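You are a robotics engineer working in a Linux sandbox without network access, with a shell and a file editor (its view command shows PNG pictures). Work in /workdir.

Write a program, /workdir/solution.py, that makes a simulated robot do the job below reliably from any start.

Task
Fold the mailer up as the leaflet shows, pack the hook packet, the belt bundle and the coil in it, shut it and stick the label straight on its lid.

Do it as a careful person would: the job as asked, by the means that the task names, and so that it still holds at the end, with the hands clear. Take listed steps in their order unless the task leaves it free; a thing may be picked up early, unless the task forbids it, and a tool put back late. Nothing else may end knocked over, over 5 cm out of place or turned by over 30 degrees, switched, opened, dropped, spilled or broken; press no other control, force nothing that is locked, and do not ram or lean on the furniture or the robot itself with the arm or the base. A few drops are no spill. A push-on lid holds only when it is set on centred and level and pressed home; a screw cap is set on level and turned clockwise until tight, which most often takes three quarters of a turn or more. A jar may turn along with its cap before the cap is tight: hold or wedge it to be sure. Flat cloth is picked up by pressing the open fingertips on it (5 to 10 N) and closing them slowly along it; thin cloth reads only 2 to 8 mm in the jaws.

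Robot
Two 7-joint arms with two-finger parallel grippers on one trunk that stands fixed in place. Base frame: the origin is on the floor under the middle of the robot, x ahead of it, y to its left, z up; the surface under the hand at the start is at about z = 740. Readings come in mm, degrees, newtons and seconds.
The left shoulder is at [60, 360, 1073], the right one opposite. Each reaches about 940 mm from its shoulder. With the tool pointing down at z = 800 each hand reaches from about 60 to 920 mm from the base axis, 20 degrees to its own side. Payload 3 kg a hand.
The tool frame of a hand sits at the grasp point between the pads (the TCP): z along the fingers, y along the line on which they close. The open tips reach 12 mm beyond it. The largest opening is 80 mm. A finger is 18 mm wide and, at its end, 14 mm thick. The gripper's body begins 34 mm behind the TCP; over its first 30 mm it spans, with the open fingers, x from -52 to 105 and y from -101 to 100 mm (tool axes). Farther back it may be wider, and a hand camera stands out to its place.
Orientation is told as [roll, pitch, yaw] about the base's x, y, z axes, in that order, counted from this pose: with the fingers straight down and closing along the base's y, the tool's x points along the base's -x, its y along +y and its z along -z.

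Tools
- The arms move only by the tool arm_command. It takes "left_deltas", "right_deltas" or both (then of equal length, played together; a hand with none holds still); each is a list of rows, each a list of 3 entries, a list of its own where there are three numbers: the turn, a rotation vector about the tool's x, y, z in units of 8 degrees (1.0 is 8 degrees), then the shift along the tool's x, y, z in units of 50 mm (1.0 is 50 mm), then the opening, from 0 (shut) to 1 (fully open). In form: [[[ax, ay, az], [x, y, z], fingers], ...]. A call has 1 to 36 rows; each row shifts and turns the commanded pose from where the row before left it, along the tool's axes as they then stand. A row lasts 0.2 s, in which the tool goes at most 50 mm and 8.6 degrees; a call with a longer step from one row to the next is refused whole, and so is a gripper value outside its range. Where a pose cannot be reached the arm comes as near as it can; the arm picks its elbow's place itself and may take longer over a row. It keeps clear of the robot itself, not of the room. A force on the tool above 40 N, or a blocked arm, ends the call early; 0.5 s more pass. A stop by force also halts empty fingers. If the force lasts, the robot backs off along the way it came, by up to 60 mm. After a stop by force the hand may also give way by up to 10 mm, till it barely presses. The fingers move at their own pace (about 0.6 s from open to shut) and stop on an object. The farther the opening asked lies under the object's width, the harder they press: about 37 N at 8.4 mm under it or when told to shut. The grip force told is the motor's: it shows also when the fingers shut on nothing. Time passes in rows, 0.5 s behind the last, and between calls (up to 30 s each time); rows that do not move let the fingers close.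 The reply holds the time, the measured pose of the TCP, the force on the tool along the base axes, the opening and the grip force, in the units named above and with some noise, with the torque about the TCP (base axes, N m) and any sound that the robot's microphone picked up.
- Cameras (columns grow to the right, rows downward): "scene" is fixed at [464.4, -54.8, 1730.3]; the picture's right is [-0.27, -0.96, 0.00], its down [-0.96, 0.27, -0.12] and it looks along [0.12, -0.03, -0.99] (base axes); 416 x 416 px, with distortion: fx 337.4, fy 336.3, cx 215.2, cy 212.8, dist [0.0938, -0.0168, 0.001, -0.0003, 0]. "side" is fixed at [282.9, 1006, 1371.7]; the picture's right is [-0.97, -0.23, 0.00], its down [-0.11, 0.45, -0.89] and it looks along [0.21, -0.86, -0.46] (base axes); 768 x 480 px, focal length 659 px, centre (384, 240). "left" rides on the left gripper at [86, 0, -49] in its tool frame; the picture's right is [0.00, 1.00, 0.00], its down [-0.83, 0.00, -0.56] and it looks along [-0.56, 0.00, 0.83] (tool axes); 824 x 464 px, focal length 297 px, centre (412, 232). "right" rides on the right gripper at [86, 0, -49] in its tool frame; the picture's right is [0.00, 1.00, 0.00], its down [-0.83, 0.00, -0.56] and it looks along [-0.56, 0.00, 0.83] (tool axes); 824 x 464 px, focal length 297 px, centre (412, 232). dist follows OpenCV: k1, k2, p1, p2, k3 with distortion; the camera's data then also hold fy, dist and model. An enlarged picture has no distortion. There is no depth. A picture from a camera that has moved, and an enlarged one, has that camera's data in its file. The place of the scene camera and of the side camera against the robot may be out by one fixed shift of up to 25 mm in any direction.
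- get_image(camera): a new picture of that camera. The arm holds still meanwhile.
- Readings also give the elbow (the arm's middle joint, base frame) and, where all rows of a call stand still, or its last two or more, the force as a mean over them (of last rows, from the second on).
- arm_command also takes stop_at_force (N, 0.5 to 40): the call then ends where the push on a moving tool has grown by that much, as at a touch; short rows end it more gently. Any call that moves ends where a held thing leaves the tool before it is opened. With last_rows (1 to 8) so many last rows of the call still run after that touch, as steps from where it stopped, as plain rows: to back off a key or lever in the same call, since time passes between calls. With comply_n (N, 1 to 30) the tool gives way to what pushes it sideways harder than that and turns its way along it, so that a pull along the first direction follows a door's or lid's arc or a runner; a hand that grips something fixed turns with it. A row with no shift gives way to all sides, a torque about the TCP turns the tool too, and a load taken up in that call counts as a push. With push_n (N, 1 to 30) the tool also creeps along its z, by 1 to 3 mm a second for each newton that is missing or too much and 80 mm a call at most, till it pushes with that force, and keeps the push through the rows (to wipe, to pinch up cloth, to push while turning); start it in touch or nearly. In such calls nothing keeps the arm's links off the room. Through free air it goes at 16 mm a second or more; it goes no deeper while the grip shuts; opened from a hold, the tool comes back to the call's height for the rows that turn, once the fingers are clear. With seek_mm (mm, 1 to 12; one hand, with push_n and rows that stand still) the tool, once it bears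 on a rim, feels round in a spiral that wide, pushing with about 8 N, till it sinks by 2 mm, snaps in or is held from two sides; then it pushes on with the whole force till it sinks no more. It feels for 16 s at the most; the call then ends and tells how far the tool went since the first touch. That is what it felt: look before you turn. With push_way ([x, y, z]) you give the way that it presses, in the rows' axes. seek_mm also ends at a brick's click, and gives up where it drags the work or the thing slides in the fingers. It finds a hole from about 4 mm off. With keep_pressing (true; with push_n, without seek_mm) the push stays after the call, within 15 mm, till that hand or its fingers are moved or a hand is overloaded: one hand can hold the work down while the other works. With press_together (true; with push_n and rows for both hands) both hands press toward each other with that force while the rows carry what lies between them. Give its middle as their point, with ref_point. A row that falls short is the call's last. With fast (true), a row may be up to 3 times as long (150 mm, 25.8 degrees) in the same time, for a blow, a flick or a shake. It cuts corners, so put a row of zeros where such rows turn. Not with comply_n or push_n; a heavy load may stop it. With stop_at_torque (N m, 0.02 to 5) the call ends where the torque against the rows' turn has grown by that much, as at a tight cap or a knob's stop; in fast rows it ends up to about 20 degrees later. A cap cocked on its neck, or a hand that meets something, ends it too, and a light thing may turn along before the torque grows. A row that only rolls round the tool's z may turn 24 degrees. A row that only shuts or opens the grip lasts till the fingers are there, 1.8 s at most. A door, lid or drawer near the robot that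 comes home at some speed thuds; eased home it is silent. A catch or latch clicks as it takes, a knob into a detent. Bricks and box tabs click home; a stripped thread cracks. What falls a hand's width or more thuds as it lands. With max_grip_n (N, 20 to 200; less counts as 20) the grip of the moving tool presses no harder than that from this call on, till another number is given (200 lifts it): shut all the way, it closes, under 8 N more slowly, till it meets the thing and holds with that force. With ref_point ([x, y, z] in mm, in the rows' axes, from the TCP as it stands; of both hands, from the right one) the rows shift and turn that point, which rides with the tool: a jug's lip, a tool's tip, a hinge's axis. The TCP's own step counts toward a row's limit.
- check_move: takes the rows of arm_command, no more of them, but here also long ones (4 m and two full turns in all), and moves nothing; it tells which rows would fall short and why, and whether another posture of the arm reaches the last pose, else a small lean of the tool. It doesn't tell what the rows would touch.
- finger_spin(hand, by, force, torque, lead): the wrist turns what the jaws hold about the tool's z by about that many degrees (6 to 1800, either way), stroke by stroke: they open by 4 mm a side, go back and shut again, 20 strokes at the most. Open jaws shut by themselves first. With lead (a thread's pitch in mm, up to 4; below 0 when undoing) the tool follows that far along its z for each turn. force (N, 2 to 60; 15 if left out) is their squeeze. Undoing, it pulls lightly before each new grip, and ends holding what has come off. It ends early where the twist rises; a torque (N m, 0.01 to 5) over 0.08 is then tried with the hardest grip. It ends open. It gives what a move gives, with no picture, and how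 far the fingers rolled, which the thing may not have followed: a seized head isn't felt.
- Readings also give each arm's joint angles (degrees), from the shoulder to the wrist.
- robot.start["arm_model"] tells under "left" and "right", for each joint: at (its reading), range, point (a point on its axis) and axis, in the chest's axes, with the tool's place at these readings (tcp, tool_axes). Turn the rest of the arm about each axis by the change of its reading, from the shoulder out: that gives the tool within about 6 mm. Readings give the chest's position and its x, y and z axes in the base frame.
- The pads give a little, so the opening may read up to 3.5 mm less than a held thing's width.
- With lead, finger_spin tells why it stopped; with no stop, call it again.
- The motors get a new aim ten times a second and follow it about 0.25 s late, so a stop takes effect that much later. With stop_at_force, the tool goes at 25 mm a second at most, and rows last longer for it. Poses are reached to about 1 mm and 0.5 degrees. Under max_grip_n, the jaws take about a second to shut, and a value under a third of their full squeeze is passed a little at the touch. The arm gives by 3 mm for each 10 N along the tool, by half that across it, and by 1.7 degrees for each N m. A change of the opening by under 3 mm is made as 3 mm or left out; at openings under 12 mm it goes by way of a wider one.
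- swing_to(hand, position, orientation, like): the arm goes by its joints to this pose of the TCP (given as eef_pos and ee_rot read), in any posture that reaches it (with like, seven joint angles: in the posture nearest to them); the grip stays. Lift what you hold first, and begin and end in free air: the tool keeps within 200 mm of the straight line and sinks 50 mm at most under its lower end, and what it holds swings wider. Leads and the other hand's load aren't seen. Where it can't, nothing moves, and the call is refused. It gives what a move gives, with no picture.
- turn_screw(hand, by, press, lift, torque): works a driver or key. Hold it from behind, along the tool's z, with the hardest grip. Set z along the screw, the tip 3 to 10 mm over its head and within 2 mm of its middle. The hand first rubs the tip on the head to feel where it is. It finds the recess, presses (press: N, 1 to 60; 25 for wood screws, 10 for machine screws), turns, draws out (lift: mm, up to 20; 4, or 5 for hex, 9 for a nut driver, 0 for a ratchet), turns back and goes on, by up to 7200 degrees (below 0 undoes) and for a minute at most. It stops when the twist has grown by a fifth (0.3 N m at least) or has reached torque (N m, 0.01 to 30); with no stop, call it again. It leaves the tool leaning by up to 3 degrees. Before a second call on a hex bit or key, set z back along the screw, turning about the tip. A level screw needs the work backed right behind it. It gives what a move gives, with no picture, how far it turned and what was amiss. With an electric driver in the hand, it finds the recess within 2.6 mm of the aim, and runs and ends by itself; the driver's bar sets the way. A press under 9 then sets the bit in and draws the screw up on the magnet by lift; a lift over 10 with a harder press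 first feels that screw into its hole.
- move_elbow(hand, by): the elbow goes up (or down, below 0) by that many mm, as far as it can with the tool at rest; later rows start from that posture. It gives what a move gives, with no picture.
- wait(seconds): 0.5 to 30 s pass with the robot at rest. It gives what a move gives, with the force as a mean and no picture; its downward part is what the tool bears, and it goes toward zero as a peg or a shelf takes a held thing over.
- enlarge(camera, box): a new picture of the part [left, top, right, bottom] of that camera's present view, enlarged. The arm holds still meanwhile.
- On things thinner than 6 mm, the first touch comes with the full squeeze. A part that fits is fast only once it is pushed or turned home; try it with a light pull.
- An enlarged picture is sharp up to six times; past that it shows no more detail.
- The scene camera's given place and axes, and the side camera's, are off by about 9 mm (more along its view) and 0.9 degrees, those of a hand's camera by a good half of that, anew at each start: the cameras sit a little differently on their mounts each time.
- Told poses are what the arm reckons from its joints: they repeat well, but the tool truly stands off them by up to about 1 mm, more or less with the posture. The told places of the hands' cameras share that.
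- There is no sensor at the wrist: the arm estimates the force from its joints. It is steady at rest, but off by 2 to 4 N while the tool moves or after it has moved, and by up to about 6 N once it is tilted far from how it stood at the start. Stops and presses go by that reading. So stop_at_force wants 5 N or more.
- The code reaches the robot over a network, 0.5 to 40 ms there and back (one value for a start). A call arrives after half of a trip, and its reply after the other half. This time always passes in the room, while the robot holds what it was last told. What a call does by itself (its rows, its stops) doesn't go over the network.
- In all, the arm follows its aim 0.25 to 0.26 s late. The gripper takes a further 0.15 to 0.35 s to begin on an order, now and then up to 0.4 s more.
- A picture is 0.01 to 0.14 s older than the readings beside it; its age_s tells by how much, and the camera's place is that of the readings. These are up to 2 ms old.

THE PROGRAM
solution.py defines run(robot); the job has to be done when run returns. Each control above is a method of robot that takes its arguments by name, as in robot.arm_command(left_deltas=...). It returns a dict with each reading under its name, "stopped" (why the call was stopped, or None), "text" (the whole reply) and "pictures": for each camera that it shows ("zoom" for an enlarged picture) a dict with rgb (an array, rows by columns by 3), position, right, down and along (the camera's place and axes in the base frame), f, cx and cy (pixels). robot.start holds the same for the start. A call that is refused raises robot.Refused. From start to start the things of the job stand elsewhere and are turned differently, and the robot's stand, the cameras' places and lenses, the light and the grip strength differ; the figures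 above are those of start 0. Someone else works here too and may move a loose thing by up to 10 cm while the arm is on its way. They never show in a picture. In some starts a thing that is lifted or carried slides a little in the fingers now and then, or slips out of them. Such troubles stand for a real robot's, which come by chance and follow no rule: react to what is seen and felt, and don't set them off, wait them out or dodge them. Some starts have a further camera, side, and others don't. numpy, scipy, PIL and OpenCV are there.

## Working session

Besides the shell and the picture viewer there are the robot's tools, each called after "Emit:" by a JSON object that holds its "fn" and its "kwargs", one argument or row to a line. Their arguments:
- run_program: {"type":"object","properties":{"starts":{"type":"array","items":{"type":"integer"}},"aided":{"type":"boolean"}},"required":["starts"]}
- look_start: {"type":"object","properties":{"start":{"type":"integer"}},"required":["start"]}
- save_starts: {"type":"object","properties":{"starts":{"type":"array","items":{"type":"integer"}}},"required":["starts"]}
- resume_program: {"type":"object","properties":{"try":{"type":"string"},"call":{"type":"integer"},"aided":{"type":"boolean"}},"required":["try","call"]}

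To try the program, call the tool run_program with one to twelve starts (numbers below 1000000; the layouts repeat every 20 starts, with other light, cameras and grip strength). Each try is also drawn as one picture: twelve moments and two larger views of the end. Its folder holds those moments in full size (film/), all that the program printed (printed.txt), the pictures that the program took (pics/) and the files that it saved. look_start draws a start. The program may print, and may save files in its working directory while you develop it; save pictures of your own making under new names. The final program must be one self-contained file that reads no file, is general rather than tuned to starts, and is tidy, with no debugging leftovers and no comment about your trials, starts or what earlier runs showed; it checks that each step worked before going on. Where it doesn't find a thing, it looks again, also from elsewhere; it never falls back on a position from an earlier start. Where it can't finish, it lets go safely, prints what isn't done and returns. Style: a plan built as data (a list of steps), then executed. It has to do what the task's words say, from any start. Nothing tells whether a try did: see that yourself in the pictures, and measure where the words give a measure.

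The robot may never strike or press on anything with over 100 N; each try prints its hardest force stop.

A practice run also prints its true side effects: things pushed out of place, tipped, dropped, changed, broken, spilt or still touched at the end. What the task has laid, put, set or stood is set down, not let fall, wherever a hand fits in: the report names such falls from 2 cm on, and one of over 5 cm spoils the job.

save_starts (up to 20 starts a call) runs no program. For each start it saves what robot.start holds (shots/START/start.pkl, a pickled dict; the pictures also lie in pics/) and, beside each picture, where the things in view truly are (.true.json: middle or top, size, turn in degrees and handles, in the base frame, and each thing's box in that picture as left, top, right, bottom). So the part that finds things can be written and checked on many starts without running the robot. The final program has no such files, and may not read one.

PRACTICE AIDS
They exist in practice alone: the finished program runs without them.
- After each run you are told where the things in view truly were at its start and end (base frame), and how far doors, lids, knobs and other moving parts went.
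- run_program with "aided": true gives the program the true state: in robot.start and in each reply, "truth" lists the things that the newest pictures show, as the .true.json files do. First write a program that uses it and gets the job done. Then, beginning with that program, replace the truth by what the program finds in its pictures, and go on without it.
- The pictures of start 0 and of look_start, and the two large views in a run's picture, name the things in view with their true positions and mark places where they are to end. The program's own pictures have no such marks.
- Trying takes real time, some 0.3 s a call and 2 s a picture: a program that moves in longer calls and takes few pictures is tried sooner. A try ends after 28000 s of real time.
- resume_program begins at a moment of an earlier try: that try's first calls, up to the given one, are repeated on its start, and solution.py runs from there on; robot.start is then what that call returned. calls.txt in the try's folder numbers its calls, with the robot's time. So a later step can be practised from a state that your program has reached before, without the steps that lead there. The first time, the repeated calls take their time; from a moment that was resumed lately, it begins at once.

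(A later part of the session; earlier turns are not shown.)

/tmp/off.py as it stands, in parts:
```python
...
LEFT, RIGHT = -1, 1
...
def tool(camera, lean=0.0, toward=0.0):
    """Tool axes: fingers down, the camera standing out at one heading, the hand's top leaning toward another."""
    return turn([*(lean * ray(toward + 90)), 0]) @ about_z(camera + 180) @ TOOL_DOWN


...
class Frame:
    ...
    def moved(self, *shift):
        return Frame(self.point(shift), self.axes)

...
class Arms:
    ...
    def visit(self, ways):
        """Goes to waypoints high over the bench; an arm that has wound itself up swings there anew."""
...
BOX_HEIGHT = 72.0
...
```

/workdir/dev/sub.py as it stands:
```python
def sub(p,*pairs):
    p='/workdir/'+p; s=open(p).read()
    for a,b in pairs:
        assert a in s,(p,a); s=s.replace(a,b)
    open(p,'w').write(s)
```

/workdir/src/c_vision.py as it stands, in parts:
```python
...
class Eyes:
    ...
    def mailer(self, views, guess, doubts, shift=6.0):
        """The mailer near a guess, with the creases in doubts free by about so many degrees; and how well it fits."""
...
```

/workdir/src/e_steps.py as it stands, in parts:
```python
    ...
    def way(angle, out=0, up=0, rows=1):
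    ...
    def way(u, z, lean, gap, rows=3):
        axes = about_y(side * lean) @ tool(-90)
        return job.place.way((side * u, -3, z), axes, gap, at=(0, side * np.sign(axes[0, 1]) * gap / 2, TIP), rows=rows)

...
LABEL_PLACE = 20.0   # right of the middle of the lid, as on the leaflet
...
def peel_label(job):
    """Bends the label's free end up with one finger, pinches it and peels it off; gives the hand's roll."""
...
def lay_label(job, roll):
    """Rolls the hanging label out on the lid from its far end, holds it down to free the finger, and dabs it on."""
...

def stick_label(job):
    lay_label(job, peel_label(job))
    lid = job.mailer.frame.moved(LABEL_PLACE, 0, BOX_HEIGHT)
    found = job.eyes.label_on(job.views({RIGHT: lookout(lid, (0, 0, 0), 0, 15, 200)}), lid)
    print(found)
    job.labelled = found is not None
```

```bash
cd /workdir; cat src/f_plan.py; cat dev/harness.py; cat dev/dev.sh; cat dev/L
```

```text
# ---------------------------------------------------------------- the plan

@dataclass
class Step:
    """Something to do, the check that it is done, the arms' postures for it, and how often to try."""
    name: str
    act: Callable
    done: Callable
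    postures: dict
    tries: int = 3
    look: Callable = Job.look


def folded_to(least, *creases):
    return lambda job: all(job.mailer.angle(crease) >= least for crease in creases)


BOTH_UP = {LEFT: ELBOW_UP, RIGHT: ELBOW_UP}
PLAN = [
    Step("find everything", survey, lambda job: job.spot is not None, {}, tries=2),
    Step("move the loose things aside", clear_the_way, way_is_clear, {LEFT: ELBOW_OUT}, tries=5),
    Step("slide the blank to the bench's edge", slide_blank, at_edge, BOTH_UP, tries=6),
    Step("fold the front wall up", fold_front, folded_to(65, "front"), BOTH_UP, tries=6),
    Step("fold the back wall up", fold_back, folded_to(80, "back"), {LEFT: ELBOW_UP, RIGHT: ELBOW_OUT}),
    *[Step(f"fold the {HANDS[side]} ears in", partial(fold_ears, side=side),
           folded_to(75, ("front ear", side), ("back ear", side)), {side: ELBOW_IN, -side: ELBOW_OUT})
      for side in (LEFT, RIGHT)],
    *[Step(f"roll and lock the {HANDS[side]} wall", partial(fold_side, side=side),
           lambda job, side=side: side in job.locked, {side: ELBOW_UP, -side: ELBOW_OUT}, tries=4)
      for side in (RIGHT, LEFT)],
    *[Step(f"pack the {item.name}", partial(pack, item=item),
           lambda job, item=item: item in job.packed, {LEFT: ELBOW_OUT}, tries=4, look=look_inside)
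      for item in ITEMS],
    Step("fold the left wing in", partial(fold_wing, side=LEFT), folded_to(84, ("wing", LEFT)),
         {LEFT: ELBOW_UP, RIGHT: ELBOW_OUT}),
    Step("fold the right wing in", partial(fold_wing, side=RIGHT), folded_to(84, ("wing", RIGHT)),
         {LEFT: ELBOW_IN, RIGHT: ELBOW_UP}),
    Step("fold the tuck flap", fold_flap, folded_to(32, "flap"), {LEFT: ELBOW_IN, RIGHT: ELBOW_OUT}),
    Step("shut the lid", shut_lid, folded_to(85, "lid"), {LEFT: ELBOW_IN, RIGHT: ELBOW_OUT}),
    Step("stick the label on", stick_label, lambda job: job.labelled, {RIGHT: ELBOW_OUT}, tries=2),
]


def carry_out(job, step):
    """Acts and looks until the step's check holds; raises Failed if it never does."""
    for _ in range(step.tries):
        if step.done(job):
            return
        try:
            for side, posture in step.postures.items():
                job.arms.swing(side, posture)
            step.act(job)
        except (Failed, job.arms.robot.Refused) as reason:
            print(f"Trouble at '{step.name}': {reason}")
            job.let_go()
        if job.mailer:
            step.look(job)
    if not step.done(job):
        raise Failed("the check does not hold")


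def run(robot):
    job = Job(robot)
    for index, step in enumerate(PLAN):
        try:
            carry_out(job, step)
        except (Failed, robot.Refused) as reason:
            job.let_go()
            print(f"Gave up ({reason}). Not done: {'; '.join(rest.name for rest in PLAN[index:])}.")
            return
    print("The mailer is folded, packed, shut and labelled.")


# ================================================================ dev harness
import pickle, os, sys, time, inspect, traceback
NAMES={'front':'mailer front wall','back':'mailer back wall','lid':'mailer lid','flap':'mailer tuck flap'}
for _s,_n in HANDS.items():
    for _k,_v in (('wing','lid wing'),('front ear','front ear'),('back ear','back ear'),('outer','outer wall'),('top','wall top'),('inner','inner wall')): NAMES[_k,_s]='mailer %s %s'%(_n,_v)
def short(k): return k[:2] if isinstance(k,str) else 'LR'[k[1]>0]+''.join(w[0] for w in k[0].split())
LOG=None
def log(*a): print(*a,file=LOG,flush=True)
def tfolds(R,age=1e9): return {k:R.truth[n]['now'] for k,n in NAMES.items() if n in R.truth and R.last['time']-R.truth[n]['at']<=age}
def ftext(f): return ' '.join('%s=%.0f'%(short(k),v) for k,v in f.items() if abs(v)>1.5)
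def where():
    fs=[f for f in inspect.stack(0)[2:] if f.function not in('call','play','visit','swing','send','work','travel','note','picture','view','run','carry_out','<listcomp>','<dictcomp>','keep','_run_code','_run_module_code','run_path','<module>','_run_module_as_main','dev_run','<lambda>')]
    return '/'.join('%s:%d'%(f.function,f.lineno) if i==0 else f.function for i,f in enumerate(fs[:2]))
class Rec:
    def __init__(self,robot,first=0):
        self.r=robot; self.start=robot.start; self.Refused=robot.Refused; self.n=first; self.tag='start'; self.truth={}; self.last=dict(robot.start); self.keep(robot.start); self.job=None; self.FAKE=hasattr(robot,'FAKE') and robot.FAKE is True
    def keep(self,reply):
        self.last.update(reply)
        for t in reply.get('truth') or []: self.truth[t['name']]=dict(t,at=self.last['time'])
    def __getattr__(self,name):
        f=getattr(self.r,name)
        def call(**k):
            self.n+=1; reply=f(**k); self.keep(reply); w=where()
            if self.FAKE: self.r.mark(w,self.tag); return reply
            if name not in('get_image','enlarge','check_move'):
                pickle.dump(dict(n=self.n,name=name,where=w,args=k,reply={k_:v for k_,v in reply.items() if k_ not in('pictures','truth')},aim=dict(self.job.arms.aim),truth={t['name']:t for t in reply.get('truth') or []}),open('moves.pkl','ab'))
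            if name in('get_image','enlarge'):
                os.makedirs('v',exist_ok=True); j=self.job
                pickle.dump(dict(pic=list(reply['pictures'].values())[0],camera=k['camera'],tag=self.tag,where=w,truth=dict(self.truth),last={k:v for k,v in self.last.items() if k not in('pictures','arm_model','truth')},
                    state=None if j is None else dict(mount=j.eyes.mount,cast=j.eyes.cast,doubts=dict(j.doubts),folds=j.mailer and dict(j.mailer.folds),frame=j.mailer and [*j.mailer.frame.origin,j.mailer.frame.yaw])),open('v/%04d.pkl'%self.n,'wb'))
            elif name!='check_move':
                o='%3d %5.1f %s'%(self.n,self.last['time'],w)
                for s,h in HANDS.items():
                    if h+'_deltas' in k or k.get('hand')==h or abs(np.array(reply[h+'_contact_force'])).max()>6:
                        o+=' %s%s w%.1f'%('LR'[s>0],str(np.round(reply[h+'_contact_force']).astype(int).tolist()).replace(' ',''),reply[h+'_width'])
                        if self.job and name=="arm_command" and (mm:=norm(np.array(reply[h+"_eef_pos"])-self.job.arms.aim[s][0]))>1.8: o+=" m%.0f"%mm
                        q=reply[h+'_joint angles']
                        if abs(q[2])>45 or abs(q[4])>70 or q[5]<12: o+=' J%s'%str(np.round(q).astype(int).tolist()).replace(' ','')
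                m=self.truth.get('mailer')
                if m and m['at']==self.last['time']: o+=' >%d,%d,%d y%.0f t%d'%(*m['centre'],m['yaw'],m['tilt'])
                ch={k_:v for k_,v in tfolds(self,0).items() if abs(v-self.seen.get(k_,0))>1.9}; self.seen.update(ch)
                log(o,' '.join('%s=%.0f'%(short(k_),v) for k_,v in ch.items()),*[l[:150] for l in reply['text'].split('\n') if not l.startswith(('left_','right_','left j','right j','chest','time','stops'))])
            return reply
        return call
    seen={}
def joints(a): log('   J',[a.read(s,'joint angles').round().astype(int).tolist() for s in HANDS])
def dev_run(robot,first=0,last=99,state=None,truth_folds=True,truth_pose=False,after=None):
    global LOG
    LOG=open('log.txt','w'); t0=time.time(); saved=state and pickle.load(open('/workdir/runs/'+state,'rb'))
    R=Rec(robot,saved['n'] if saved else 0); job=R.job=Job(R)
    if saved:
        thaw=lambda v: Frame(v[1],v[2]) if isinstance(v,tuple) and v[:1]==('F',) else v
        for k,v in saved['job'].items(): setattr(job,k,thaw(v))
        job.mailer=Mailer(thaw(saved['frame']),saved['folds']); job.items={i:thaw(saved['items'][i.name]) for i in ITEMS}; job.packed={i for i in ITEMS if i.name in saved['packed']}
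        job.eyes.mount,job.eyes.cast=saved['eyes'][:2]; R.truth={**saved['truth'],**R.truth}; first=saved['next']
    find=Job.find_mailer
    def find_mailer(job,views):
        guess=dict(job.mailer.folds); doubts=dict(job.doubts); t=time.time()
        fit=job.eyes.mailer
        shares=[]
        def spy(*a,**k): r=fit(*a,**k); shares.append(round(float(r[1]),2)); return r
        job.eyes.mailer=spy; ok=find(job,views); del job.eyes.mailer
        m=R.truth.get('mailer'); F=job.mailer.frame; tf=tfolds(R)
        log('LOOK',ok,shares,'%.1fs'%(time.time()-t),'at',np.round([*F.origin[:2],F.yaw],1).tolist(),*(['off',np.round([*(F.origin[:2]-m['centre'][:2]),wrap(F.yaw-m['yaw'])],1).tolist(),'tilt',m['tilt'],'|',' '.join('%s %.0f/%s'%(short(k),job.mailer.angle(k),'%.0f'%tf[k] if k in tf and R.truth[NAMES[k]]['at']>R.last['time']-6 else '?') for k in doubts),'| true',ftext(tf)] if m else [ftext(job.mailer.folds)]))
        joints(job.arms)
        if m and truth_folds:
            job.mailer.folds={**job.mailer.folds,**tfolds(R,6)}; job.doubts={}
            if truth_pose or not ok or norm(F.origin[:2]-m['centre'][:2])>5: job.mailer.frame=level(*m['centre'][:2],m['yaw']); log('  pose from truth')
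            return True
        return ok
    if R.FAKE: robot.patch(globals(),job)
    else: Job.find_mailer=find_mailer
    import builtins
    globals()['print']=lambda *a,**k: builtins.print(*a,**k) if 'file' in k else (builtins.print(*a,**k),log('!!',*a))
    try:
        for index,step in enumerate(PLAN):
            if not first<=index<=last: continue
            R.tag=step.name; log('== %d %s'%(index,step.name)); carry_out(job,step)
            if index==0:
                log('edge',job.edge,'back',job.back,'spot',job.spot,'mount',{s:np.round(m,1).tolist() for s,m in job.eyes.mount.items()})
                for n,F in [(i.name,f) for i,f in job.items.items()]+[('label',job.label)]:
                    if n in R.truth: log('  ',n,np.round([*(F.origin[:2]-R.truth[n]['centre'][:2]),wrap(F.yaw-R.truth[n]['yaw'],180)],1).tolist())
            for i in ITEMS+[None]:
                n=i.name if i else 'label'
                if n in R.truth and (step.name.startswith(('pack the '+n,'move the')) and i or 'label' in step.name and not i): log('  ',n,R.truth[n]['centre'],R.truth[n]['yaw'],R.truth[n]['tilt'],'believed',(job.items[i].origin.round() if i else ''))
            freeze=lambda v: ('F',v.origin,v.axes) if isinstance(v,Frame) else v
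            pickle.dump(dict(n=R.n,next=index+1,job={k:freeze(v) for k,v in vars(job).items() if k not in('arms','eyes','mailer','items','packed')},frame=freeze(job.mailer.frame),folds=job.mailer.folds,items={i.name:freeze(f) for i,f in job.items.items()},packed=[i.name for i in job.packed],eyes=(job.eyes.mount,job.eyes.cast),truth=R.truth),open('s%d.pkl'%index,'wb'))
            log('-- saved s%d at call %d, real %.0f s'%(index,R.n,time.time()-t0))
        if after: after(job,R)
        print('ok to step',min(last,len(PLAN)-1))
    except (Failed,robot.Refused) as f:
        print('GAVE UP at',R.tag,':',f); job.let_go()
    except Exception:
        log(traceback.format_exc()); raise
#!/bin/bash
# usage: dev/dev.sh 'args for dev_run' [extra file]
cd /workdir; { cat src/*.py dev/harness.py $2; echo "def run(robot): dev_run(robot,$1)"; } > solution.py; python3 -m py_compile solution.py
#!/bin/bash
# dev/L run fromstep [nlines] [width]
sed -n "/^== $2 /,\$p" /workdir/runs/$1/log.txt | sed 's/the force on the tool passed its limit at 40 N.*/40N/;s/out of reach, approached as far as the arm can//;s/ (1 is at the shoulder)//;s/; the commanded pose is now the measured one//' | grep -v "^--" | head -${3:-400} | cut -c1-${4:-190}
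```

```bash
cd /workdir; python3 - <<'E'
import sys; sys.path.insert(0,'dev')
from sub import sub
sub('src/e_steps.py',("""def stick_label(job):
    lay_label(job, peel_label(job))
    lid = job.mailer.frame.moved(LABEL_PLACE, 0, BOX_HEIGHT)
""","""def stick_label(job):
    lid = job.mailer.frame.moved(LABEL_PLACE, 0, BOX_HEIGHT)
    job.arms.visit({LEFT: lid.way((-400, 0, 220), tool(180))})
    lay_label(job, peel_label(job))
"""))
E
python3 dev/fake.py 8 11 2>&1 | tail -12; dev/dev.sh 'truth_folds=False'
```

```text
1
ok to step 16
8 robot time 752 spot (np.int64(460), -10)
1
ok to step 16
11 robot time 742 spot (np.int64(460), 50)
```

Emit:
{"fn": "run_program", "kwargs": {
  "starts": [8,11,13,7],
  "aided": true
}}

```text
start 8: the program ran to its end; ended at 941 s after 363 calls; force stops 0; side effects: none; picture: runs/078_start8/film.png
truly, at the start (base frame, mm): mailer middle [526.0, -182.0, 741.0], turned 89.0 degrees; hook packet middle [310.0, 327.0, 748.0], turned -56.0 degrees; mailer inside top [522.0, -182.0, 743.0], turned 89.0 degrees; belt bundle middle [483.0, 300.0, 748.0], turned 152.0 degrees; coil middle [404.0, 148.0, 748.0], turned 119.0 degrees; label middle [393.0, -500.0, 815.0], turned -114.0 degrees; mailer left front ear middle [610.0, -308.0, 741.0], turned to -0.0 degrees (shut 90.0, open 0.0); mailer left wall top middle [522.0, -358.0, 741.0], turned to 0.0 degrees (shut 90.0, open 0.0); mailer left outer wall middle [523.0, -320.0, 741.0], turned to -0.0 degrees (shut 90.0, open 0.0); mailer left inner wall middle [521.0, -395.0, 741.0], turned to 0.0 degrees (shut 90.0, open 0.0); mailer front wall middle [614.0, -184.0, 741.0], turned to 0.0 degrees (shut 90.0, open 0.0); mailer left back ear middle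 [436.0, -304.0, 741.0], turned to 0.0 degrees (shut 90.0, open 0.0); label feeder middle [427.0, -516.0, 777.0], turned -114.0 degrees; mailer right inner wall middle [531.0, 31.0, 741.0], turned to 0.0 degrees (shut 90.0, open 0.0); mailer right wall top middle [530.0, -7.0, 741.0], turned to 0.0 degrees (shut 90.0, open 0.0); mailer back wall middle [437.0, -180.0, 741.0], turned to -0.0 degrees (shut 90.0, open 0.0)
truly, at the end (base frame, mm): mailer middle [453.0, -11.0, 741.0], turned -94.0 degrees; hook packet middle [454.0, -15.0, 751.0], turned -5.0 degrees; mailer inside top [457.0, -11.0, 743.0], turned -94.0 degrees; belt bundle middle [447.0, -71.0, 751.0], turned -167.0 degrees; coil middle [457.0, 42.0, 751.0], turned 162.0 degrees; label middle [446.0, -31.0, 810.0], turned -94.0 degrees; mailer left wall top middle [459.0, 89.0, 811.0], turned to 85.0 degrees (shut 90.0, open 0.0); mailer right wall top middle [446.0, -111.0, 811.0], turned to 83.3 degrees (shut 90.0, open 0.0); mailer left lid wing middle [461.0, 78.0, 783.0], turned to 94.5 degrees (shut 90.0, open 0.0); mailer left outer wall middle [460.0, 92.0, 776.0], turned to 89.6 degrees (shut 90.0, open 0.0); mailer left inner wall middle [459.0, 85.0, 777.0], turned to 94.4 degrees (shut 90.0, open 0.0); mailer left back ear middle [489.0, 87.0, 774.0], turned to 89.5 degrees (shut 90.0, open 0.0); mailer right back ear middle [475.0, -113.0, 774.0], turned to 89.5 degrees (shut 90.0, open 0.0); mailer right lid wing middle [448.0, -102.0, 783.0], turned to 92.9 degrees (shut 90.0, open 0.0); mailer right outer wall middle [445.0, -114.0, 776.0], turned to 89.6 degrees (shut 90.0, open 0.0); mailer left front ear middle [429.0, 91.0, 775.0], turned to 89.5 degrees (shut 90.0, open 0.0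)
truly, parts that move: mailer left front ear turns from 90 (shut) to 0 (open) degrees: -0 at the start, -0.4 to 162.8 on the way, 89.5 at the end; mailer left wall top turns from 90 (shut) to 0 (open) degrees: 0 at the start, 0 to 99.1 on the way, 85 at the end; mailer left outer wall turns from 90 (shut) to 0 (open) degrees: -0 at the start, -0.1 to 90.3 on the way, 89.6 at the end; mailer left inner wall turns from 90 (shut) to 0 (open) degrees: 0 at the start, 0 to 110.5 on the way, 94.4 at the end; mailer front wall turns from 90 (shut) to 0 (open) degrees: 0 at the start, 0 to 127.3 on the way, 89.4 at the end; mailer left back ear turns from 90 (shut) to 0 (open) degrees: 0 at the start, -63.9 to 149.5 on the way, 89.5 at the end; mailer right inner wall turns from 90 (shut) to 0 (open) degrees: 0 at the start, 0 to 108.8 on the way, 96.1 at the end; mailer right wall top turns from 90 (shut) to 0 (open) degrees: 0 at the start, -0.6 to 99.2 on the way, 83.3 at the end
[-0.60772783 -7.58165192 -0.81444773]
ok to step 16

start 11: the program ran to its end; ended at 928 s after 369 calls; force stops 2, the hardest at 43 N; side effects: none; picture: runs/078_start11/film.png
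truly, at the start (base frame, mm): mailer middle [454.0, 48.0, 741.0], turned -94.0 degrees; hook packet middle [637.0, 293.0, 748.0], turned -105.0 degrees; mailer inside top [458.0, 48.0, 743.0], turned -94.0 degrees; belt bundle middle [368.0, 273.0, 748.0], turned -110.0 degrees; coil middle [513.0, 370.0, 748.0], turned -172.0 degrees; label middle [586.0, -205.0, 815.0], turned -79.0 degrees; mailer right back ear middle [533.0, -81.0, 741.0], turned to 0.0 degrees (shut 90.0, open 0.0); mailer left inner wall middle [469.0, 261.0, 741.0], turned to 0.0 degrees (shut 90.0, open 0.0); mailer back wall middle [543.0, 42.0, 741.0], turned to -0.0 degrees (shut 90.0, open 0.0); mailer right lid wing middle [621.0, -81.0, 741.0], turned to 0.0 degrees (shut 90.0, open 0.0); label feeder middle [623.0, -198.0, 777.0], turned -79.0 degrees; mailer left wall top middle [467.0, 224.0, 741.0], turned to 0.0 degrees (shut 90.0, open 0.0); mailer right outer wall middle [445.0, -90.0, 741.0], turned to -0.0 degrees (shut 90.0, open 0.0); mailer lid middle [629.0, 36.0, 741.0], turned to -0.0 degrees (shut 90.0, open 0.0); mailer right wall top middle [442.0, -127.0, 741.0], turned to 0.0 degrees (shut 90.0, open 0.0); mailer left outer wall middle [464.0, 186.0, 741.0], turned to -0.0 degrees (shut 90.0, open 0.0)
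truly, at the end (base frame, mm): mailer middle [464.0, 36.0, 741.0], turned -91.0 degrees; hook packet middle [463.0, 34.0, 751.0], turned 0.0 degrees; mailer inside top [468.0, 36.0, 743.0], turned -91.0 degrees; belt bundle middle [464.0, -20.0, 751.0], turned -64.0 degrees; coil middle [464.0, 90.0, 751.0], turned -125.0 degrees; label middle [586.0, -205.0, 815.0], turned -79.0 degrees; mailer right wall top middle [463.0, -64.0, 811.0], turned to 83.4 degrees (shut 90.0, open 0.0); mailer left wall top middle [465.0, 136.0, 810.0], turned to 91.8 degrees (shut 90.0, open 0.0); mailer right lid wing middle [465.0, -54.0, 783.0], turned to 92.9 degrees (shut 90.0, open 0.0); mailer right outer wall middle [463.0, -67.0, 776.0], turned to 89.6 degrees (shut 90.0, open 0.0); mailer left lid wing middle [466.0, 126.0, 783.0], turned to 94.7 degrees (shut 90.0, open 0.0); label feeder middle [623.0, -198.0, 777.0], turned -79.0 degrees; mailer left outer wall middle [465.0, 140.0, 776.0], turned to 89.6 degrees (shut 90.0, open 0.0); mailer right back ear middle [492.0, -64.0, 774.0], turned to 89.5 degrees (shut 90.0, open 0.0); mailer left back ear middle [494.0, 136.0, 774.0], turned to 89.5 degrees (shut 90.0, open 0.0); mailer right inner wall middle [463.0, -60.0, 777.0], turned to 96.0 degrees (shut 90.0, open 0.0)
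truly, parts that move: mailer right back ear turns from 90 (shut) to 0 (open) degrees: 0 at the start, -65.3 to 148.4 on the way, 89.5 at the end; mailer left inner wall turns from 90 (shut) to 0 (open) degrees: 0 at the start, 0 to 106.6 on the way, 87.6 at the end; mailer back wall turns from 90 (shut) to 0 (open) degrees: -0 at the start, -0.8 to 91.7 on the way, 91 at the end; mailer right lid wing turns from 90 (shut) to 0 (open) degrees: 0 at the start, 0 to 158 on the way, 92.9 at the end; mailer left wall top turns from 90 (shut) to 0 (open) degrees: 0 at the start, 0 to 99.2 on the way, 91.8 at the end; mailer right outer wall turns from 90 (shut) to 0 (open) degrees: -0 at the start, -4.2 to 90.4 on the way, 89.6 at the end; mailer lid turns from 90 (shut) to 0 (open) degrees: -0 at the start, -42.5 to 91.5 on the way, 91.5 at the end; mailer right wall top turns from 90 (shut) to 0 (open) degrees: 0 at the start, -0.6 to 99.3 on the way, 83.4 at the end
Trouble at 'shut the lid': stopped in row 19 (left hand): the force on the tool passed its limit at 40 N (the readings are from after the stop); the commanded pose is now the measured one
Trouble at 'shut the lid': stopped in row 20 (left hand): the force on the tool passed its limit at 43 N (the readings are from after the stop); the commanded pose is now the measured one
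GAVE UP at shut the lid : the check does not hold

start 13: the program ran to its end; ended at 955 s after 378 calls; force stops 0; side effects: none; picture: runs/078_start13/film.png
truly, at the start (base frame, mm): mailer middle [554.0, 147.0, 741.0], turned -156.0 degrees; hook packet middle [368.0, 350.0, 748.0], turned -36.0 degrees; mailer inside top [556.0, 143.0, 743.0], turned -156.0 degrees; belt bundle middle [297.0, 188.0, 748.0], turned 166.0 degrees; coil middle [526.0, 367.0, 748.0], turned -145.0 degrees; label middle [577.0, -378.0, 815.0], turned -102.0 degrees; mailer right lid wing middle [517.0, -61.0, 741.0], turned to 0.0 degrees (shut 90.0, open 0.0); mailer tuck flap middle [658.0, -90.0, 741.0], turned to -0.0 degrees (shut 90.0, open 0.0); mailer lid middle [625.0, -14.0, 741.0], turned to -0.0 degrees (shut 90.0, open 0.0); mailer right back ear middle [476.0, 17.0, 741.0], turned to 0.0 degrees (shut 90.0, open 0.0); mailer back wall middle [590.0, 65.0, 741.0], turned to -0.0 degrees (shut 90.0, open 0.0); mailer left front ear middle [633.0, 276.0, 741.0], turned to -0.0 degrees (shut 90.0, open 0.0); mailer front wall middle [519.0, 227.0, 741.0], turned to 0.0 degrees (shut 90.0, open 0.0); mailer right outer wall middle [428.0, 91.0, 741.0], turned to -0.0 degrees (shut 90.0, open 0.0); mailer right wall top middle [393.0, 76.0, 741.0], turned to 0.0 degrees (shut 90.0, open 0.0); label feeder middle [614.0, -386.0, 777.0], turned -102.0 degrees
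truly, at the end (base frame, mm): mailer middle [444.0, -13.0, 741.0], turned -92.0 degrees; hook packet middle [448.0, -19.0, 751.0], turned -3.0 degrees; mailer inside top [448.0, -13.0, 743.0], turned -92.0 degrees; belt bundle middle [447.0, -72.0, 751.0], turned -148.0 degrees; coil middle [451.0, 41.0, 751.0], turned -103.0 degrees; label middle [444.0, -32.0, 810.0], turned -92.0 degrees; mailer left wall top middle [448.0, 87.0, 811.0], turned to 87.8 degrees (shut 90.0, open 0.0); mailer right wall top middle [440.0, -113.0, 811.0], turned to 83.5 degrees (shut 90.0, open 0.0); mailer left lid wing middle [450.0, 77.0, 783.0], turned to 94.3 degrees (shut 90.0, open 0.0); mailer left outer wall middle [449.0, 91.0, 776.0], turned to 89.6 degrees (shut 90.0, open 0.0); mailer left back ear middle [478.0, 86.0, 774.0], turned to 89.5 degrees (shut 90.0, open 0.0); mailer right back ear middle [469.0, -114.0, 774.0], turned to 89.5 degrees (shut 90.0, open 0.0); mailer left inner wall middle [448.0, 84.0, 777.0], turned to 91.6 degrees (shut 90.0, open 0.0); mailer right lid wing middle [442.0, -103.0, 783.0], turned to 94.0 degrees (shut 90.0, open 0.0); mailer right outer wall middle [440.0, -116.0, 776.0], turned to 89.6 degrees (shut 90.0, open 0.0); mailer right inner wall middle [440.0, -109.0, 777.0], turned to 95.8 degrees (shut 90.0, open 0.0)
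truly, parts that move: mailer right lid wing turns from 90 (shut) to 0 (open) degrees: 0 at the start, -1.3 to 160.1 on the way, 94 at the end; mailer tuck flap turns from 90 (shut) to 0 (open) degrees: -0 at the start, -0.5 to 118.8 on the way, 88.1 at the end; mailer lid turns from 90 (shut) to 0 (open) degrees: -0 at the start, -41.4 to 91.5 on the way, 91.5 at the end; mailer right back ear turns from 90 (shut) to 0 (open) degrees: 0 at the start, -64.6 to 149.3 on the way, 89.5 at the end; mailer back wall turns from 90 (shut) to 0 (open) degrees: -0 at the start, -0.5 to 91.2 on the way, 91 at the end; mailer left front ear turns from 90 (shut) to 0 (open) degrees: -0 at the start, -0.4 to 163.5 on the way, 89.5 at the end; mailer front wall turns from 90 (shut) to 0 (open) degrees: 0 at the start, 0 to 126.2 on the way, 89.4 at the end; mailer right outer wall turns from 90 (shut) to 0 (open) degrees: -0 at the start, -3.9 to 90.4 on the way, 89.6 at the end
[-1.52839698 -0.01794619  0.77348752]
ok to step 16

start 7: the program ran to its end; ended at 929 s after 370 calls; force stops 0; side effects: none; picture: runs/078_start7/film.png
truly, at the start (base frame, mm): mailer middle [653.0, -46.0, 741.0], turned 113.0 degrees; hook packet middle [442.0, 184.0, 748.0], turned -47.0 degrees; mailer inside top [650.0, -47.0, 743.0], turned 113.0 degrees; belt bundle middle [582.0, 383.0, 748.0], turned 8.0 degrees; coil middle [428.0, 304.0, 748.0], turned -32.0 degrees; label middle [710.0, -361.0, 815.0], turned -85.0 degrees; mailer left back ear middle [621.0, -194.0, 741.0], turned to 0.0 degrees (shut 90.0, open 0.0); mailer left lid wing middle [537.0, -222.0, 741.0], turned to 0.0 degrees (shut 90.0, open 0.0); mailer back wall middle [572.0, -80.0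, 741.0], turned to -0.0 degrees (shut 90.0, open 0.0); mailer lid middle [491.0, -113.0, 741.0], turned to -0.0 degrees (shut 90.0, open 0.0); mailer left outer wall middle [707.0, -173.0, 741.0], turned to -0.0 degrees (shut 90.0, open 0.0); mailer left wall top middle [721.0, -208.0, 741.0], turned to 0.0 degrees (shut 90.0, open 0.0); mailer tuck flap middle [415.0, -146.0, 741.0], turned to -0.0 degrees (shut 90.0, open 0.0); mailer left inner wall middle [736.0, -242.0, 741.0], turned to 0.0 degrees (shut 90.0, open 0.0); mailer right inner wall middle [571.0, 151.0, 741.0], turned to 0.0 degrees (shut 90.0, open 0.0); mailer right lid wing middle [446.0, -5.0, 741.0], turned to 0.0 degrees (shut 90.0, open 0.0)
truly, at the end (base frame, mm): mailer middle [462.0, -12.0, 741.0], turned -92.0 degrees; hook packet middle [464.0, -16.0, 751.0], turned -2.0 degrees; mailer inside top [466.0, -12.0, 743.0], turned -92.0 degrees; belt bundle middle [461.0, -71.0, 751.0], turned 53.0 degrees; coil middle [467.0, 41.0, 751.0], turned 8.0 degrees; label middle [464.0, -32.0, 810.0], turned -93.0 degrees; mailer left wall top middle [467.0, 88.0, 811.0], turned to 84.7 degrees (shut 90.0, open 0.0); mailer right wall top middle [458.0, -112.0, 811.0], turned to 81.7 degrees (shut 90.0, open 0.0); mailer left lid wing middle [468.0, 79.0, 783.0], turned to 93.4 degrees (shut 90.0, open 0.0); mailer left outer wall middle [467.0, 92.0, 776.0], turned to 89.6 degrees (shut 90.0, open 0.0); mailer left back ear middle [496.0, 87.0, 774.0], turned to 89.5 degrees (shut 90.0, open 0.0); mailer left inner wall middle [466.0, 84.0, 777.0], turned to 94.7 degrees (shut 90.0, open 0.0); mailer right lid wing middle [461.0, -102.0, 783.0], turned to 93.2 degrees (shut 90.0, open 0.0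); mailer right outer wall middle [458.0, -115.0, 776.0], turned to 89.7 degrees (shut 90.0, open 0.0); mailer right back ear middle [488.0, -113.0, 774.0], turned to 89.5 degrees (shut 90.0, open 0.0); mailer right inner wall middle [459.0, -108.0, 778.0], turned to 97.7 degrees (shut 90.0, open 0.0)
truly, parts that move: mailer left back ear turns from 90 (shut) to 0 (open) degrees: 0 at the start, -60.2 to 149.9 on the way, 89.5 at the end; mailer left lid wing turns from 90 (shut) to 0 (open) degrees: 0 at the start, -1.9 to 165.2 on the way, 93.4 at the end; mailer back wall turns from 90 (shut) to 0 (open) degrees: -0 at the start, -0.7 to 91.1 on the way, 91 at the end; mailer lid turns from 90 (shut) to 0 (open) degrees: -0 at the start, -40.9 to 91.5 on the way, 91.5 at the end; mailer left outer wall turns from 90 (shut) to 0 (open) degrees: -0 at the start, -0.5 to 90.3 on the way, 89.6 at the end; mailer left wall top turns from 90 (shut) to 0 (open) degrees: 0 at the start, 0 to 99 on the way, 84.7 at the end; mailer tuck flap turns from 90 (shut) to 0 (open) degrees: -0 at the start, -0.4 to 118 on the way, 88.1 at the end; mailer left inner wall turns from 90 (shut) to 0 (open) degrees: 0 at the start, 0 to 106.1 on the way, 94.7 at the end
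[-0.20033635  4.1726716   0.04606716]
ok to step 16
```

View /workdir/runs/078_start8/film.png

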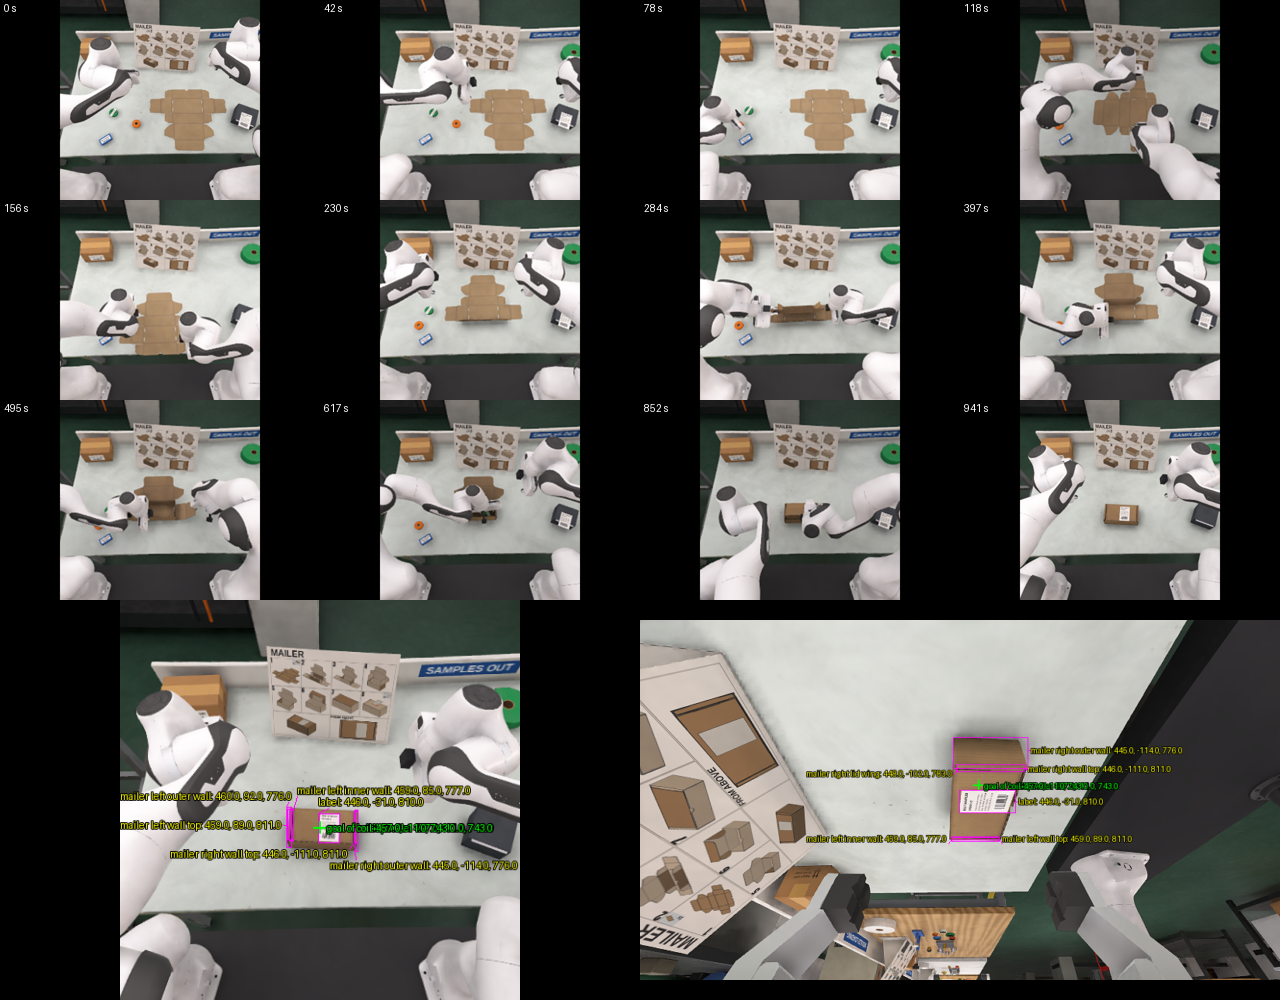

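```bash
cd /workdir; for s in 8 11 13 7; do echo "#### $s"; grep -E "^(==|LOOK|!!)" runs/078_start$s/log.txt | sed 's/| true.*//' | cut -c1-200; done
```

```text
#### 8
== 0 find everything
LOOK True [0.98] 0.9s at [525.3, -183.5, 88.6] off [-0.7, -1.5, -0.4] tilt 0 |  
== 1 move the loose things aside
LOOK True [0.98] 0.8s at [525.2, -183.2, 88.6] off [-0.8, -1.2, -0.4] tilt 0 |  
== 2 slide the blank to the bench's edge
LOOK True [0.99] 0.9s at [477.1, -121.0, -2.1] off [-0.9, -1.0, -0.1] tilt 0 |  
LOOK True [0.97] 0.9s at [335.8, -1.3, -89.1] off [-1.2, -1.3, -0.1] tilt 0 |  
LOOK True [0.96] 0.9s at [333.5, -1.0, -89.6] off [-1.5, -1.0, -0.6] tilt 0 |  
== 3 fold the front wall up
LOOK True [0.99] 1.0s at [477.6, -23.9, -89.7] off [-1.4, -0.9, 0.3] tilt 0 | fr 73/75 
== 4 fold the back wall up
LOOK True [0.93] 1.5s at [472.1, 0.6, -88.9] off [-1.9, -1.4, 0.1] tilt 0 | ba 90/? li -29/-28 Lbe -39/-36 Rbe -39/-36 
== 5 fold the left ears in
LOOK True [0.94] 1.9s at [481.2, -1.7, -90.0] off [-0.8, -1.7, 0.0] tilt 0 | fr 73/75 ba 82/? li -34/-33 Lfe 94/96 Lbe 79/87 
== 6 fold the right ears in
LOOK True [0.93] 1.9s at [480.7, 1.9, -90.2] off [-0.3, -1.1, -0.2] tilt 0 | fr 73/75 ba 81/? li -33/-32 Rfe 92/95 Rbe 84/86 
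== 7 roll and lock the right wall
LOOK True [0.93] 2.5s at [479.3, -0.5, -90.1] off [-0.7, -1.5, -0.1] tilt 0 | fr 88/90 ba 89/? li -31/-29 Ro 90/90 Rt 90/83 Ri 90/97 
== 8 roll and lock the left wall
LOOK True [0.93] 3.1s at [479.5, -1.1, -90.0] off [-0.5, -2.1, -0.0] tilt 0 | fr 88/90 ba 90/? li -31/-30 Lo 90/90 Lt 90/81 Li 90/98 
== 9 pack the belt bundle
LOOK True [0.94] 0.9s at [479.8, -2.7, -89.8] off [-1.2, -1.7, 0.2] tilt 0 |  
== 10 pack the coil
LOOK True [0.93] 0.8s at [480.0, -1.9, -89.9] off [-1.0, -1.9, 0.1] tilt 0 |  
== 11 pack the hook packet
LOOK True [0.93] 1.0s at [480.0, -2.3, -89.9] off [-1.0, -2.3, 0.1] tilt 0 |  
== 12 fold the left wing in
LOOK True [0.91] 2.4s at [460.1, -11.2, -90.4] off [-0.9, -2.2, -0.4] tilt 0 | fr 88/90 ba 89/90 li -18/-17 Lw 93/96 
== 13 fold the right wing in
LOOK True [0.91] 1.5s at [460.1, -11.7, -89.5] off [-0.9, -1.7, -0.5] tilt 0 | li -14/-14 Rw 91/94 
== 14 fold the tuck flap
LOOK True [0.95] 1.3s at [459.2, -11.7, -89.6] off [-0.8, -1.7, -0.6] tilt 0 | li -15/-15 fl 45/44 
== 15 shut the lid
LOOK True [0.97] 1.2s at [453.9, -13.2, -92.8] off [-1.1, -1.2, 0.2] tilt 0 | li 110/92 
== 16 stick the label on
!! [-0.60772783 -7.58165192 -0.81444773]
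LOOK True [0.97] 0.9s at [451.3, -13.0, -94.1] off [-1.7, -2.0, -0.1] tilt 0 |  
!! ok to step 16
#### 11
== 0 find everything
LOOK True [0.97] 0.8s at [453.5, 47.1, -94.1] off [-0.5, -0.9, -0.1] tilt 0 |  
== 1 move the loose things aside
LOOK True [0.97] 0.9s at [453.6, 47.1, -94.1] off [-0.4, -0.9, -0.1] tilt 0 |  
== 2 slide the blank to the bench's edge
LOOK True [0.98] 0.9s at [381.6, 190.9, -90.6] off [-1.4, -1.1, -0.6] tilt 0 |  
== 3 fold the front wall up
LOOK True [0.99] 1.2s at [478.7, 166.9, -89.9] off [-1.3, -1.1, 0.1] tilt 0 | fr 73/75 
== 4 fold the back wall up
LOOK True [0.9] 1.5s at [472.7, 190.6, -89.1] off [-1.3, -1.4, -0.1] tilt 0 | ba 90/? li -29/-29 Lbe -39/-36 Rbe -39/-36 
== 5 fold the left ears in
LOOK True [0.94] 1.8s at [481.3, 189.0, -90.0] off [-0.7, -1.0, 0.0] tilt 0 | fr 73/75 ba 82/? li -34/-33 Lfe 89/95 Lbe 73/87 
LOOK True [0.93] 1.8s at [481.7, 188.9, -89.9] off [-0.3, -1.1, 0.1] tilt 0 | fr 73/75 ba 81/? li -33/-33 Lbe 75/87 
LOOK True [0.93] 1.6s at [481.7, 189.2, -89.6] off [-0.3, -0.8, -0.6] tilt 0 | fr 73/75 ba 81/? li -34/-33 Lbe 75/88 
== 6 fold the right ears in
LOOK True [0.94] 1.5s at [481.2, 192.0, -90.2] off [-0.8, -1.0, -0.2] tilt 0 | fr 73/75 ba 83/? li -34/-32 Rfe 93/93 Rbe 87/87 
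== 7 roll and lock the right wall
LOOK True [0.91] 2.6s at [480.1, 189.0, -90.1] off [0.1, -1.0, -0.1] tilt 0 | fr 88/90 ba 89/? li -31/-29 Ro 90/90 Rt 90/83 Ri 90/96 
== 8 roll and lock the left wall
LOOK True [0.87] 2.1s at [480.0, 189.6, -90.2] off [0.0, -1.4, -0.2] tilt 0 | fr 88/90 ba 90/? li -31/-30 Lo 89/90 Lt 90/88 Li 90/92 
== 9 pack the belt bundle
LOOK True [0.89] 0.9s at [480.0, 188.1, -90.2] off [-1.0, -0.9, -0.2] tilt 0 |  
== 10 pack the coil
LOOK True [0.88] 0.9s at [479.5, 189.3, -90.2] off [-1.5, -1.7, -0.2] tilt 0 |  
== 11 pack the hook packet
LOOK True [0.84] 1.1s at [479.6, 189.1, -90.1] off [-1.4, -1.9, -0.1] tilt 0 |  
== 12 fold the left wing in
LOOK True [0.9] 1.8s at [460.7, 49.5, -90.6] off [-0.3, -1.5, -0.6] tilt 0 | fr 88/90 ba 91/90 li -28/-28 Lw 90/95 
== 13 fold the right wing in
LOOK True [0.93] 1.5s at [459.9, 47.9, -89.7] off [-0.1, -1.1, 0.3] tilt 0 | li -25/-25 Rw 92/93 
== 14 fold the tuck flap
LOOK True [0.92] 1.5s at [460.6, 48.3, -89.7] off [-0.4, -0.7, 0.3] tilt 0 | li -29/-28 fl 53/51 
== 15 shut the lid
LOOK True [0.77] 1.4s at [453.9, 47.1, -91.8] off [-0.1, -0.9, 0.2] tilt 0 | li 79/92 
!! Trouble at 'shut the lid': stopped in row 19 (left hand): the force on the tool passed its limit at 40 N (the readings are from after the stop); the commanded pose is now the measured one
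LOOK True [0.77] 0.8s at [457.7, 38.0, -90.9] off [-0.3, -1.0, 0.1] tilt 0 |  
!! Trouble at 'shut the lid': stopped in row 20 (left hand): the force on the tool passed its limit at 43 N (the readings are from after the stop); the commanded pose is now the measured one
LOOK True [0.78] 0.9s at [463.4, 34.9, -90.6] off [-0.6, -1.1, 0.4] tilt 0 |  
!! GAVE UP at shut the lid : the check does not hold
#### 13
== 0 find everything
LOOK True [0.99] 1.8s at [553.0, 146.6, -156.1] off [-1.0, -0.4, -0.1] tilt 0 |  
== 1 move the loose things aside
LOOK True [0.98] 1.8s at [553.3, 146.8, -156.1] off [-0.7, -0.2, -0.1] tilt 0 |  
== 2 slide the blank to the bench's edge
LOOK True [0.97] 1.0s at [437.5, 79.7, -90.5] off [-1.5, -0.3, 0.5] tilt 0 |  
LOOK True [0.97] 1.2s at [332.1, 9.3, -89.4] off [-1.9, -0.7, 0.6] tilt 0 |  
== 3 fold the front wall up
LOOK True [0.98] 1.4s at [484.9, -7.4, -90.1] off [-1.1, -0.4, -0.1] tilt 0 | fr 72/74 
== 4 fold the back wall up
LOOK True [0.92] 2.0s at [462.0, 10.7, -88.3] off [-2.0, -0.3, 0.7] tilt 0 | ba 90/? li -29/-29 Lbe -39/-36 Rbe -39/-36 
== 5 fold the left ears in
LOOK True [0.94] 1.9s at [480.1, 8.5, -89.5] off [-0.9, -0.5, 0.5] tilt 0 | fr 73/74 ba 82/? li -33/-33 Lfe 92/96 Lbe 74/88 
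LOOK True [0.91] 1.6s at [479.5, 10.4, -88.9] off [-1.5, -0.6, 0.1] tilt 0 | fr 73/74 ba 81/? li -33/-32 Lbe 82/91 
== 6 fold the right ears in
LOOK True [0.88] 1.9s at [480.8, 12.1, -90.0] off [-1.2, -0.9, 0.0] tilt 0 | fr 73/74 ba 82/? li -33/-32 Rfe 94/95 Rbe 76/86 
== 7 roll and lock the right wall
LOOK True [0.88] 2.5s at [480.5, 10.2, -89.3] off [-1.5, -0.8, 0.7] tilt 0 | fr 88/90 ba 88/? li -30/-29 Ro 90/90 Rt 90/82 Ri 90/97 
== 8 roll and lock the left wall
LOOK True [0.92] 2.6s at [479.1, 9.6, -89.7] off [-0.9, -1.4, 0.3] tilt 0 | fr 88/90 ba 90/? li -31/-30 Lo 90/90 Lt 90/88 Li 90/92 
== 9 pack the belt bundle
LOOK True [0.88] 1.0s at [479.4, 7.4, -89.4] off [-1.6, -1.6, 0.6] tilt 0 |  
== 10 pack the coil
LOOK True [0.91] 0.9s at [479.3, 7.8, -89.4] off [-1.7, -1.2, 0.6] tilt 0 |  
== 11 pack the hook packet
LOOK True [0.91] 1.0s at [479.6, 7.7, -89.5] off [-1.4, -1.3, 0.5] tilt 0 |  
== 12 fold the left wing in
LOOK True [0.92] 2.4s at [460.4, -10.9, -90.3] off [-0.6, -0.9, 0.7] tilt 0 | fr 88/90 ba 89/90 li -17/-17 Lw 92/95 
== 13 fold the right wing in
LOOK True [0.92] 1.7s at [460.3, -11.2, -88.8] off [-0.7, -1.2, 0.2] tilt 0 | li -14/-14 Rw 93/94 
== 14 fold the tuck flap
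LOOK True [0.94] 1.4s at [459.8, -12.1, -89.4] off [-1.2, -1.1, 0.6] tilt 0 | li -15/-15 fl 45/44 
== 15 shut the lid
LOOK True [0.97] 1.1s at [455.6, -13.8, -91.8] off [-1.4, -0.8, 0.2] tilt 0 | li 120/92 
== 16 stick the label on
!! [-1.52839698 -0.01794619  0.77348752]
LOOK True [0.97] 1.0s at [443.0, -13.7, -92.1] off [-1.0, -0.7, -0.1] tilt 0 |  
!! ok to step 16
#### 7
== 0 find everything
LOOK True [0.98] 0.9s at [652.2, -46.6, 112.7] off [-0.8, -0.6, -0.3] tilt 0 |  
== 1 move the loose things aside
LOOK True [0.97] 0.7s at [652.1, -46.3, 112.7] off [-0.9, -0.3, -0.3] tilt 0 |  
== 2 slide the blank to the bench's edge
LOOK True [0.98] 0.9s at [556.2, 14.6, 112.9] off [-0.8, -0.4, -0.1] tilt 0 |  
LOOK True [1.0] 0.9s at [515.6, 39.8, -178.1] off [-2.4, -0.2, -0.1] tilt 0 |  
LOOK True [0.98] 1.1s at [478.4, -0.8, -90.2] off [-1.6, -0.8, -0.2] tilt 0 |  
== 3 fold the front wall up
LOOK True [0.99] 1.2s at [498.8, -18.6, -89.8] off [-1.2, -0.6, 0.2] tilt 0 | fr 72/74 
== 4 fold the back wall up
LOOK True [0.84] 1.8s at [475.7, 0.3, -88.2] off [-2.3, -0.7, -0.2] tilt 0 | ba 89/? li -29/-28 Lbe -36/-33 Rbe -37/-33 
== 5 fold the left ears in
LOOK True [0.93] 2.1s at [484.1, -1.6, -89.9] off [-1.9, -1.6, 0.1] tilt 0 | fr 72/74 ba 82/? li -32/-31 Lfe 92/97 Lbe 77/87 
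== 6 fold the right ears in
LOOK True [0.92] 1.5s at [484.4, 1.4, -90.2] off [-0.6, -0.6, -0.2] tilt 0 | fr 72/74 ba 82/? li -32/-31 Rfe 91/95 Rbe 75/86 
== 7 roll and lock the right wall
LOOK True [0.91] 2.2s at [483.3, -0.5, -89.8] off [-0.7, -1.5, 0.2] tilt 0 | fr 88/90 ba 89/? li -29/-28 Ro 90/90 Rt 90/81 Ri 90/98 
== 8 roll and lock the left wall
LOOK True [0.9] 2.8s at [482.6, -0.1, -89.9] off [-1.4, -1.1, 0.1] tilt 0 | fr 88/90 ba 90/? li -30/-28 Lo 90/90 Lt 90/82 Li 90/98 
== 9 pack the belt bundle
LOOK True [0.91] 1.1s at [482.7, -2.1, -89.7] off [-1.3, -2.1, 0.3] tilt 0 |  
== 10 pack the coil
LOOK True [0.91] 1.0s at [482.6, -1.3, -89.7] off [-1.4, -1.3, 0.3] tilt 0 |  
== 11 pack the hook packet
LOOK True [0.91] 0.8s at [482.6, -1.7, -89.7] off [-1.4, -1.7, 0.3] tilt 0 |  
== 12 fold the left wing in
LOOK True [0.92] 2.4s at [463.2, -10.0, -90.1] off [-1.8, -2.0, -0.1] tilt 0 | fr 88/90 ba 89/89 li -17/-17 Lw 91/94 
== 13 fold the right wing in
LOOK True [0.91] 1.2s at [463.5, -11.1, -89.0] off [-1.5, -1.1, 0.0] tilt 0 | li -14/-14 Rw 96/96 
== 14 fold the tuck flap
LOOK True [0.95] 1.3s at [463.4, -11.5, -89.3] off [-1.6, -1.5, -0.3] tilt 0 | li -15/-16 fl 44/44 
== 15 shut the lid
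LOOK True [0.95] 1.2s at [460.5, -13.0, -92.5] off [-1.5, -1.0, 0.5] tilt 0 | li 117/92 
== 16 stick the label on
!! [-0.20033635  4.1726716   0.04606716]
LOOK True [0.94] 0.8s at [460.9, -13.2, -92.2] off [-1.1, -1.2, -0.2] tilt 0 |  
!! ok to step 16
```

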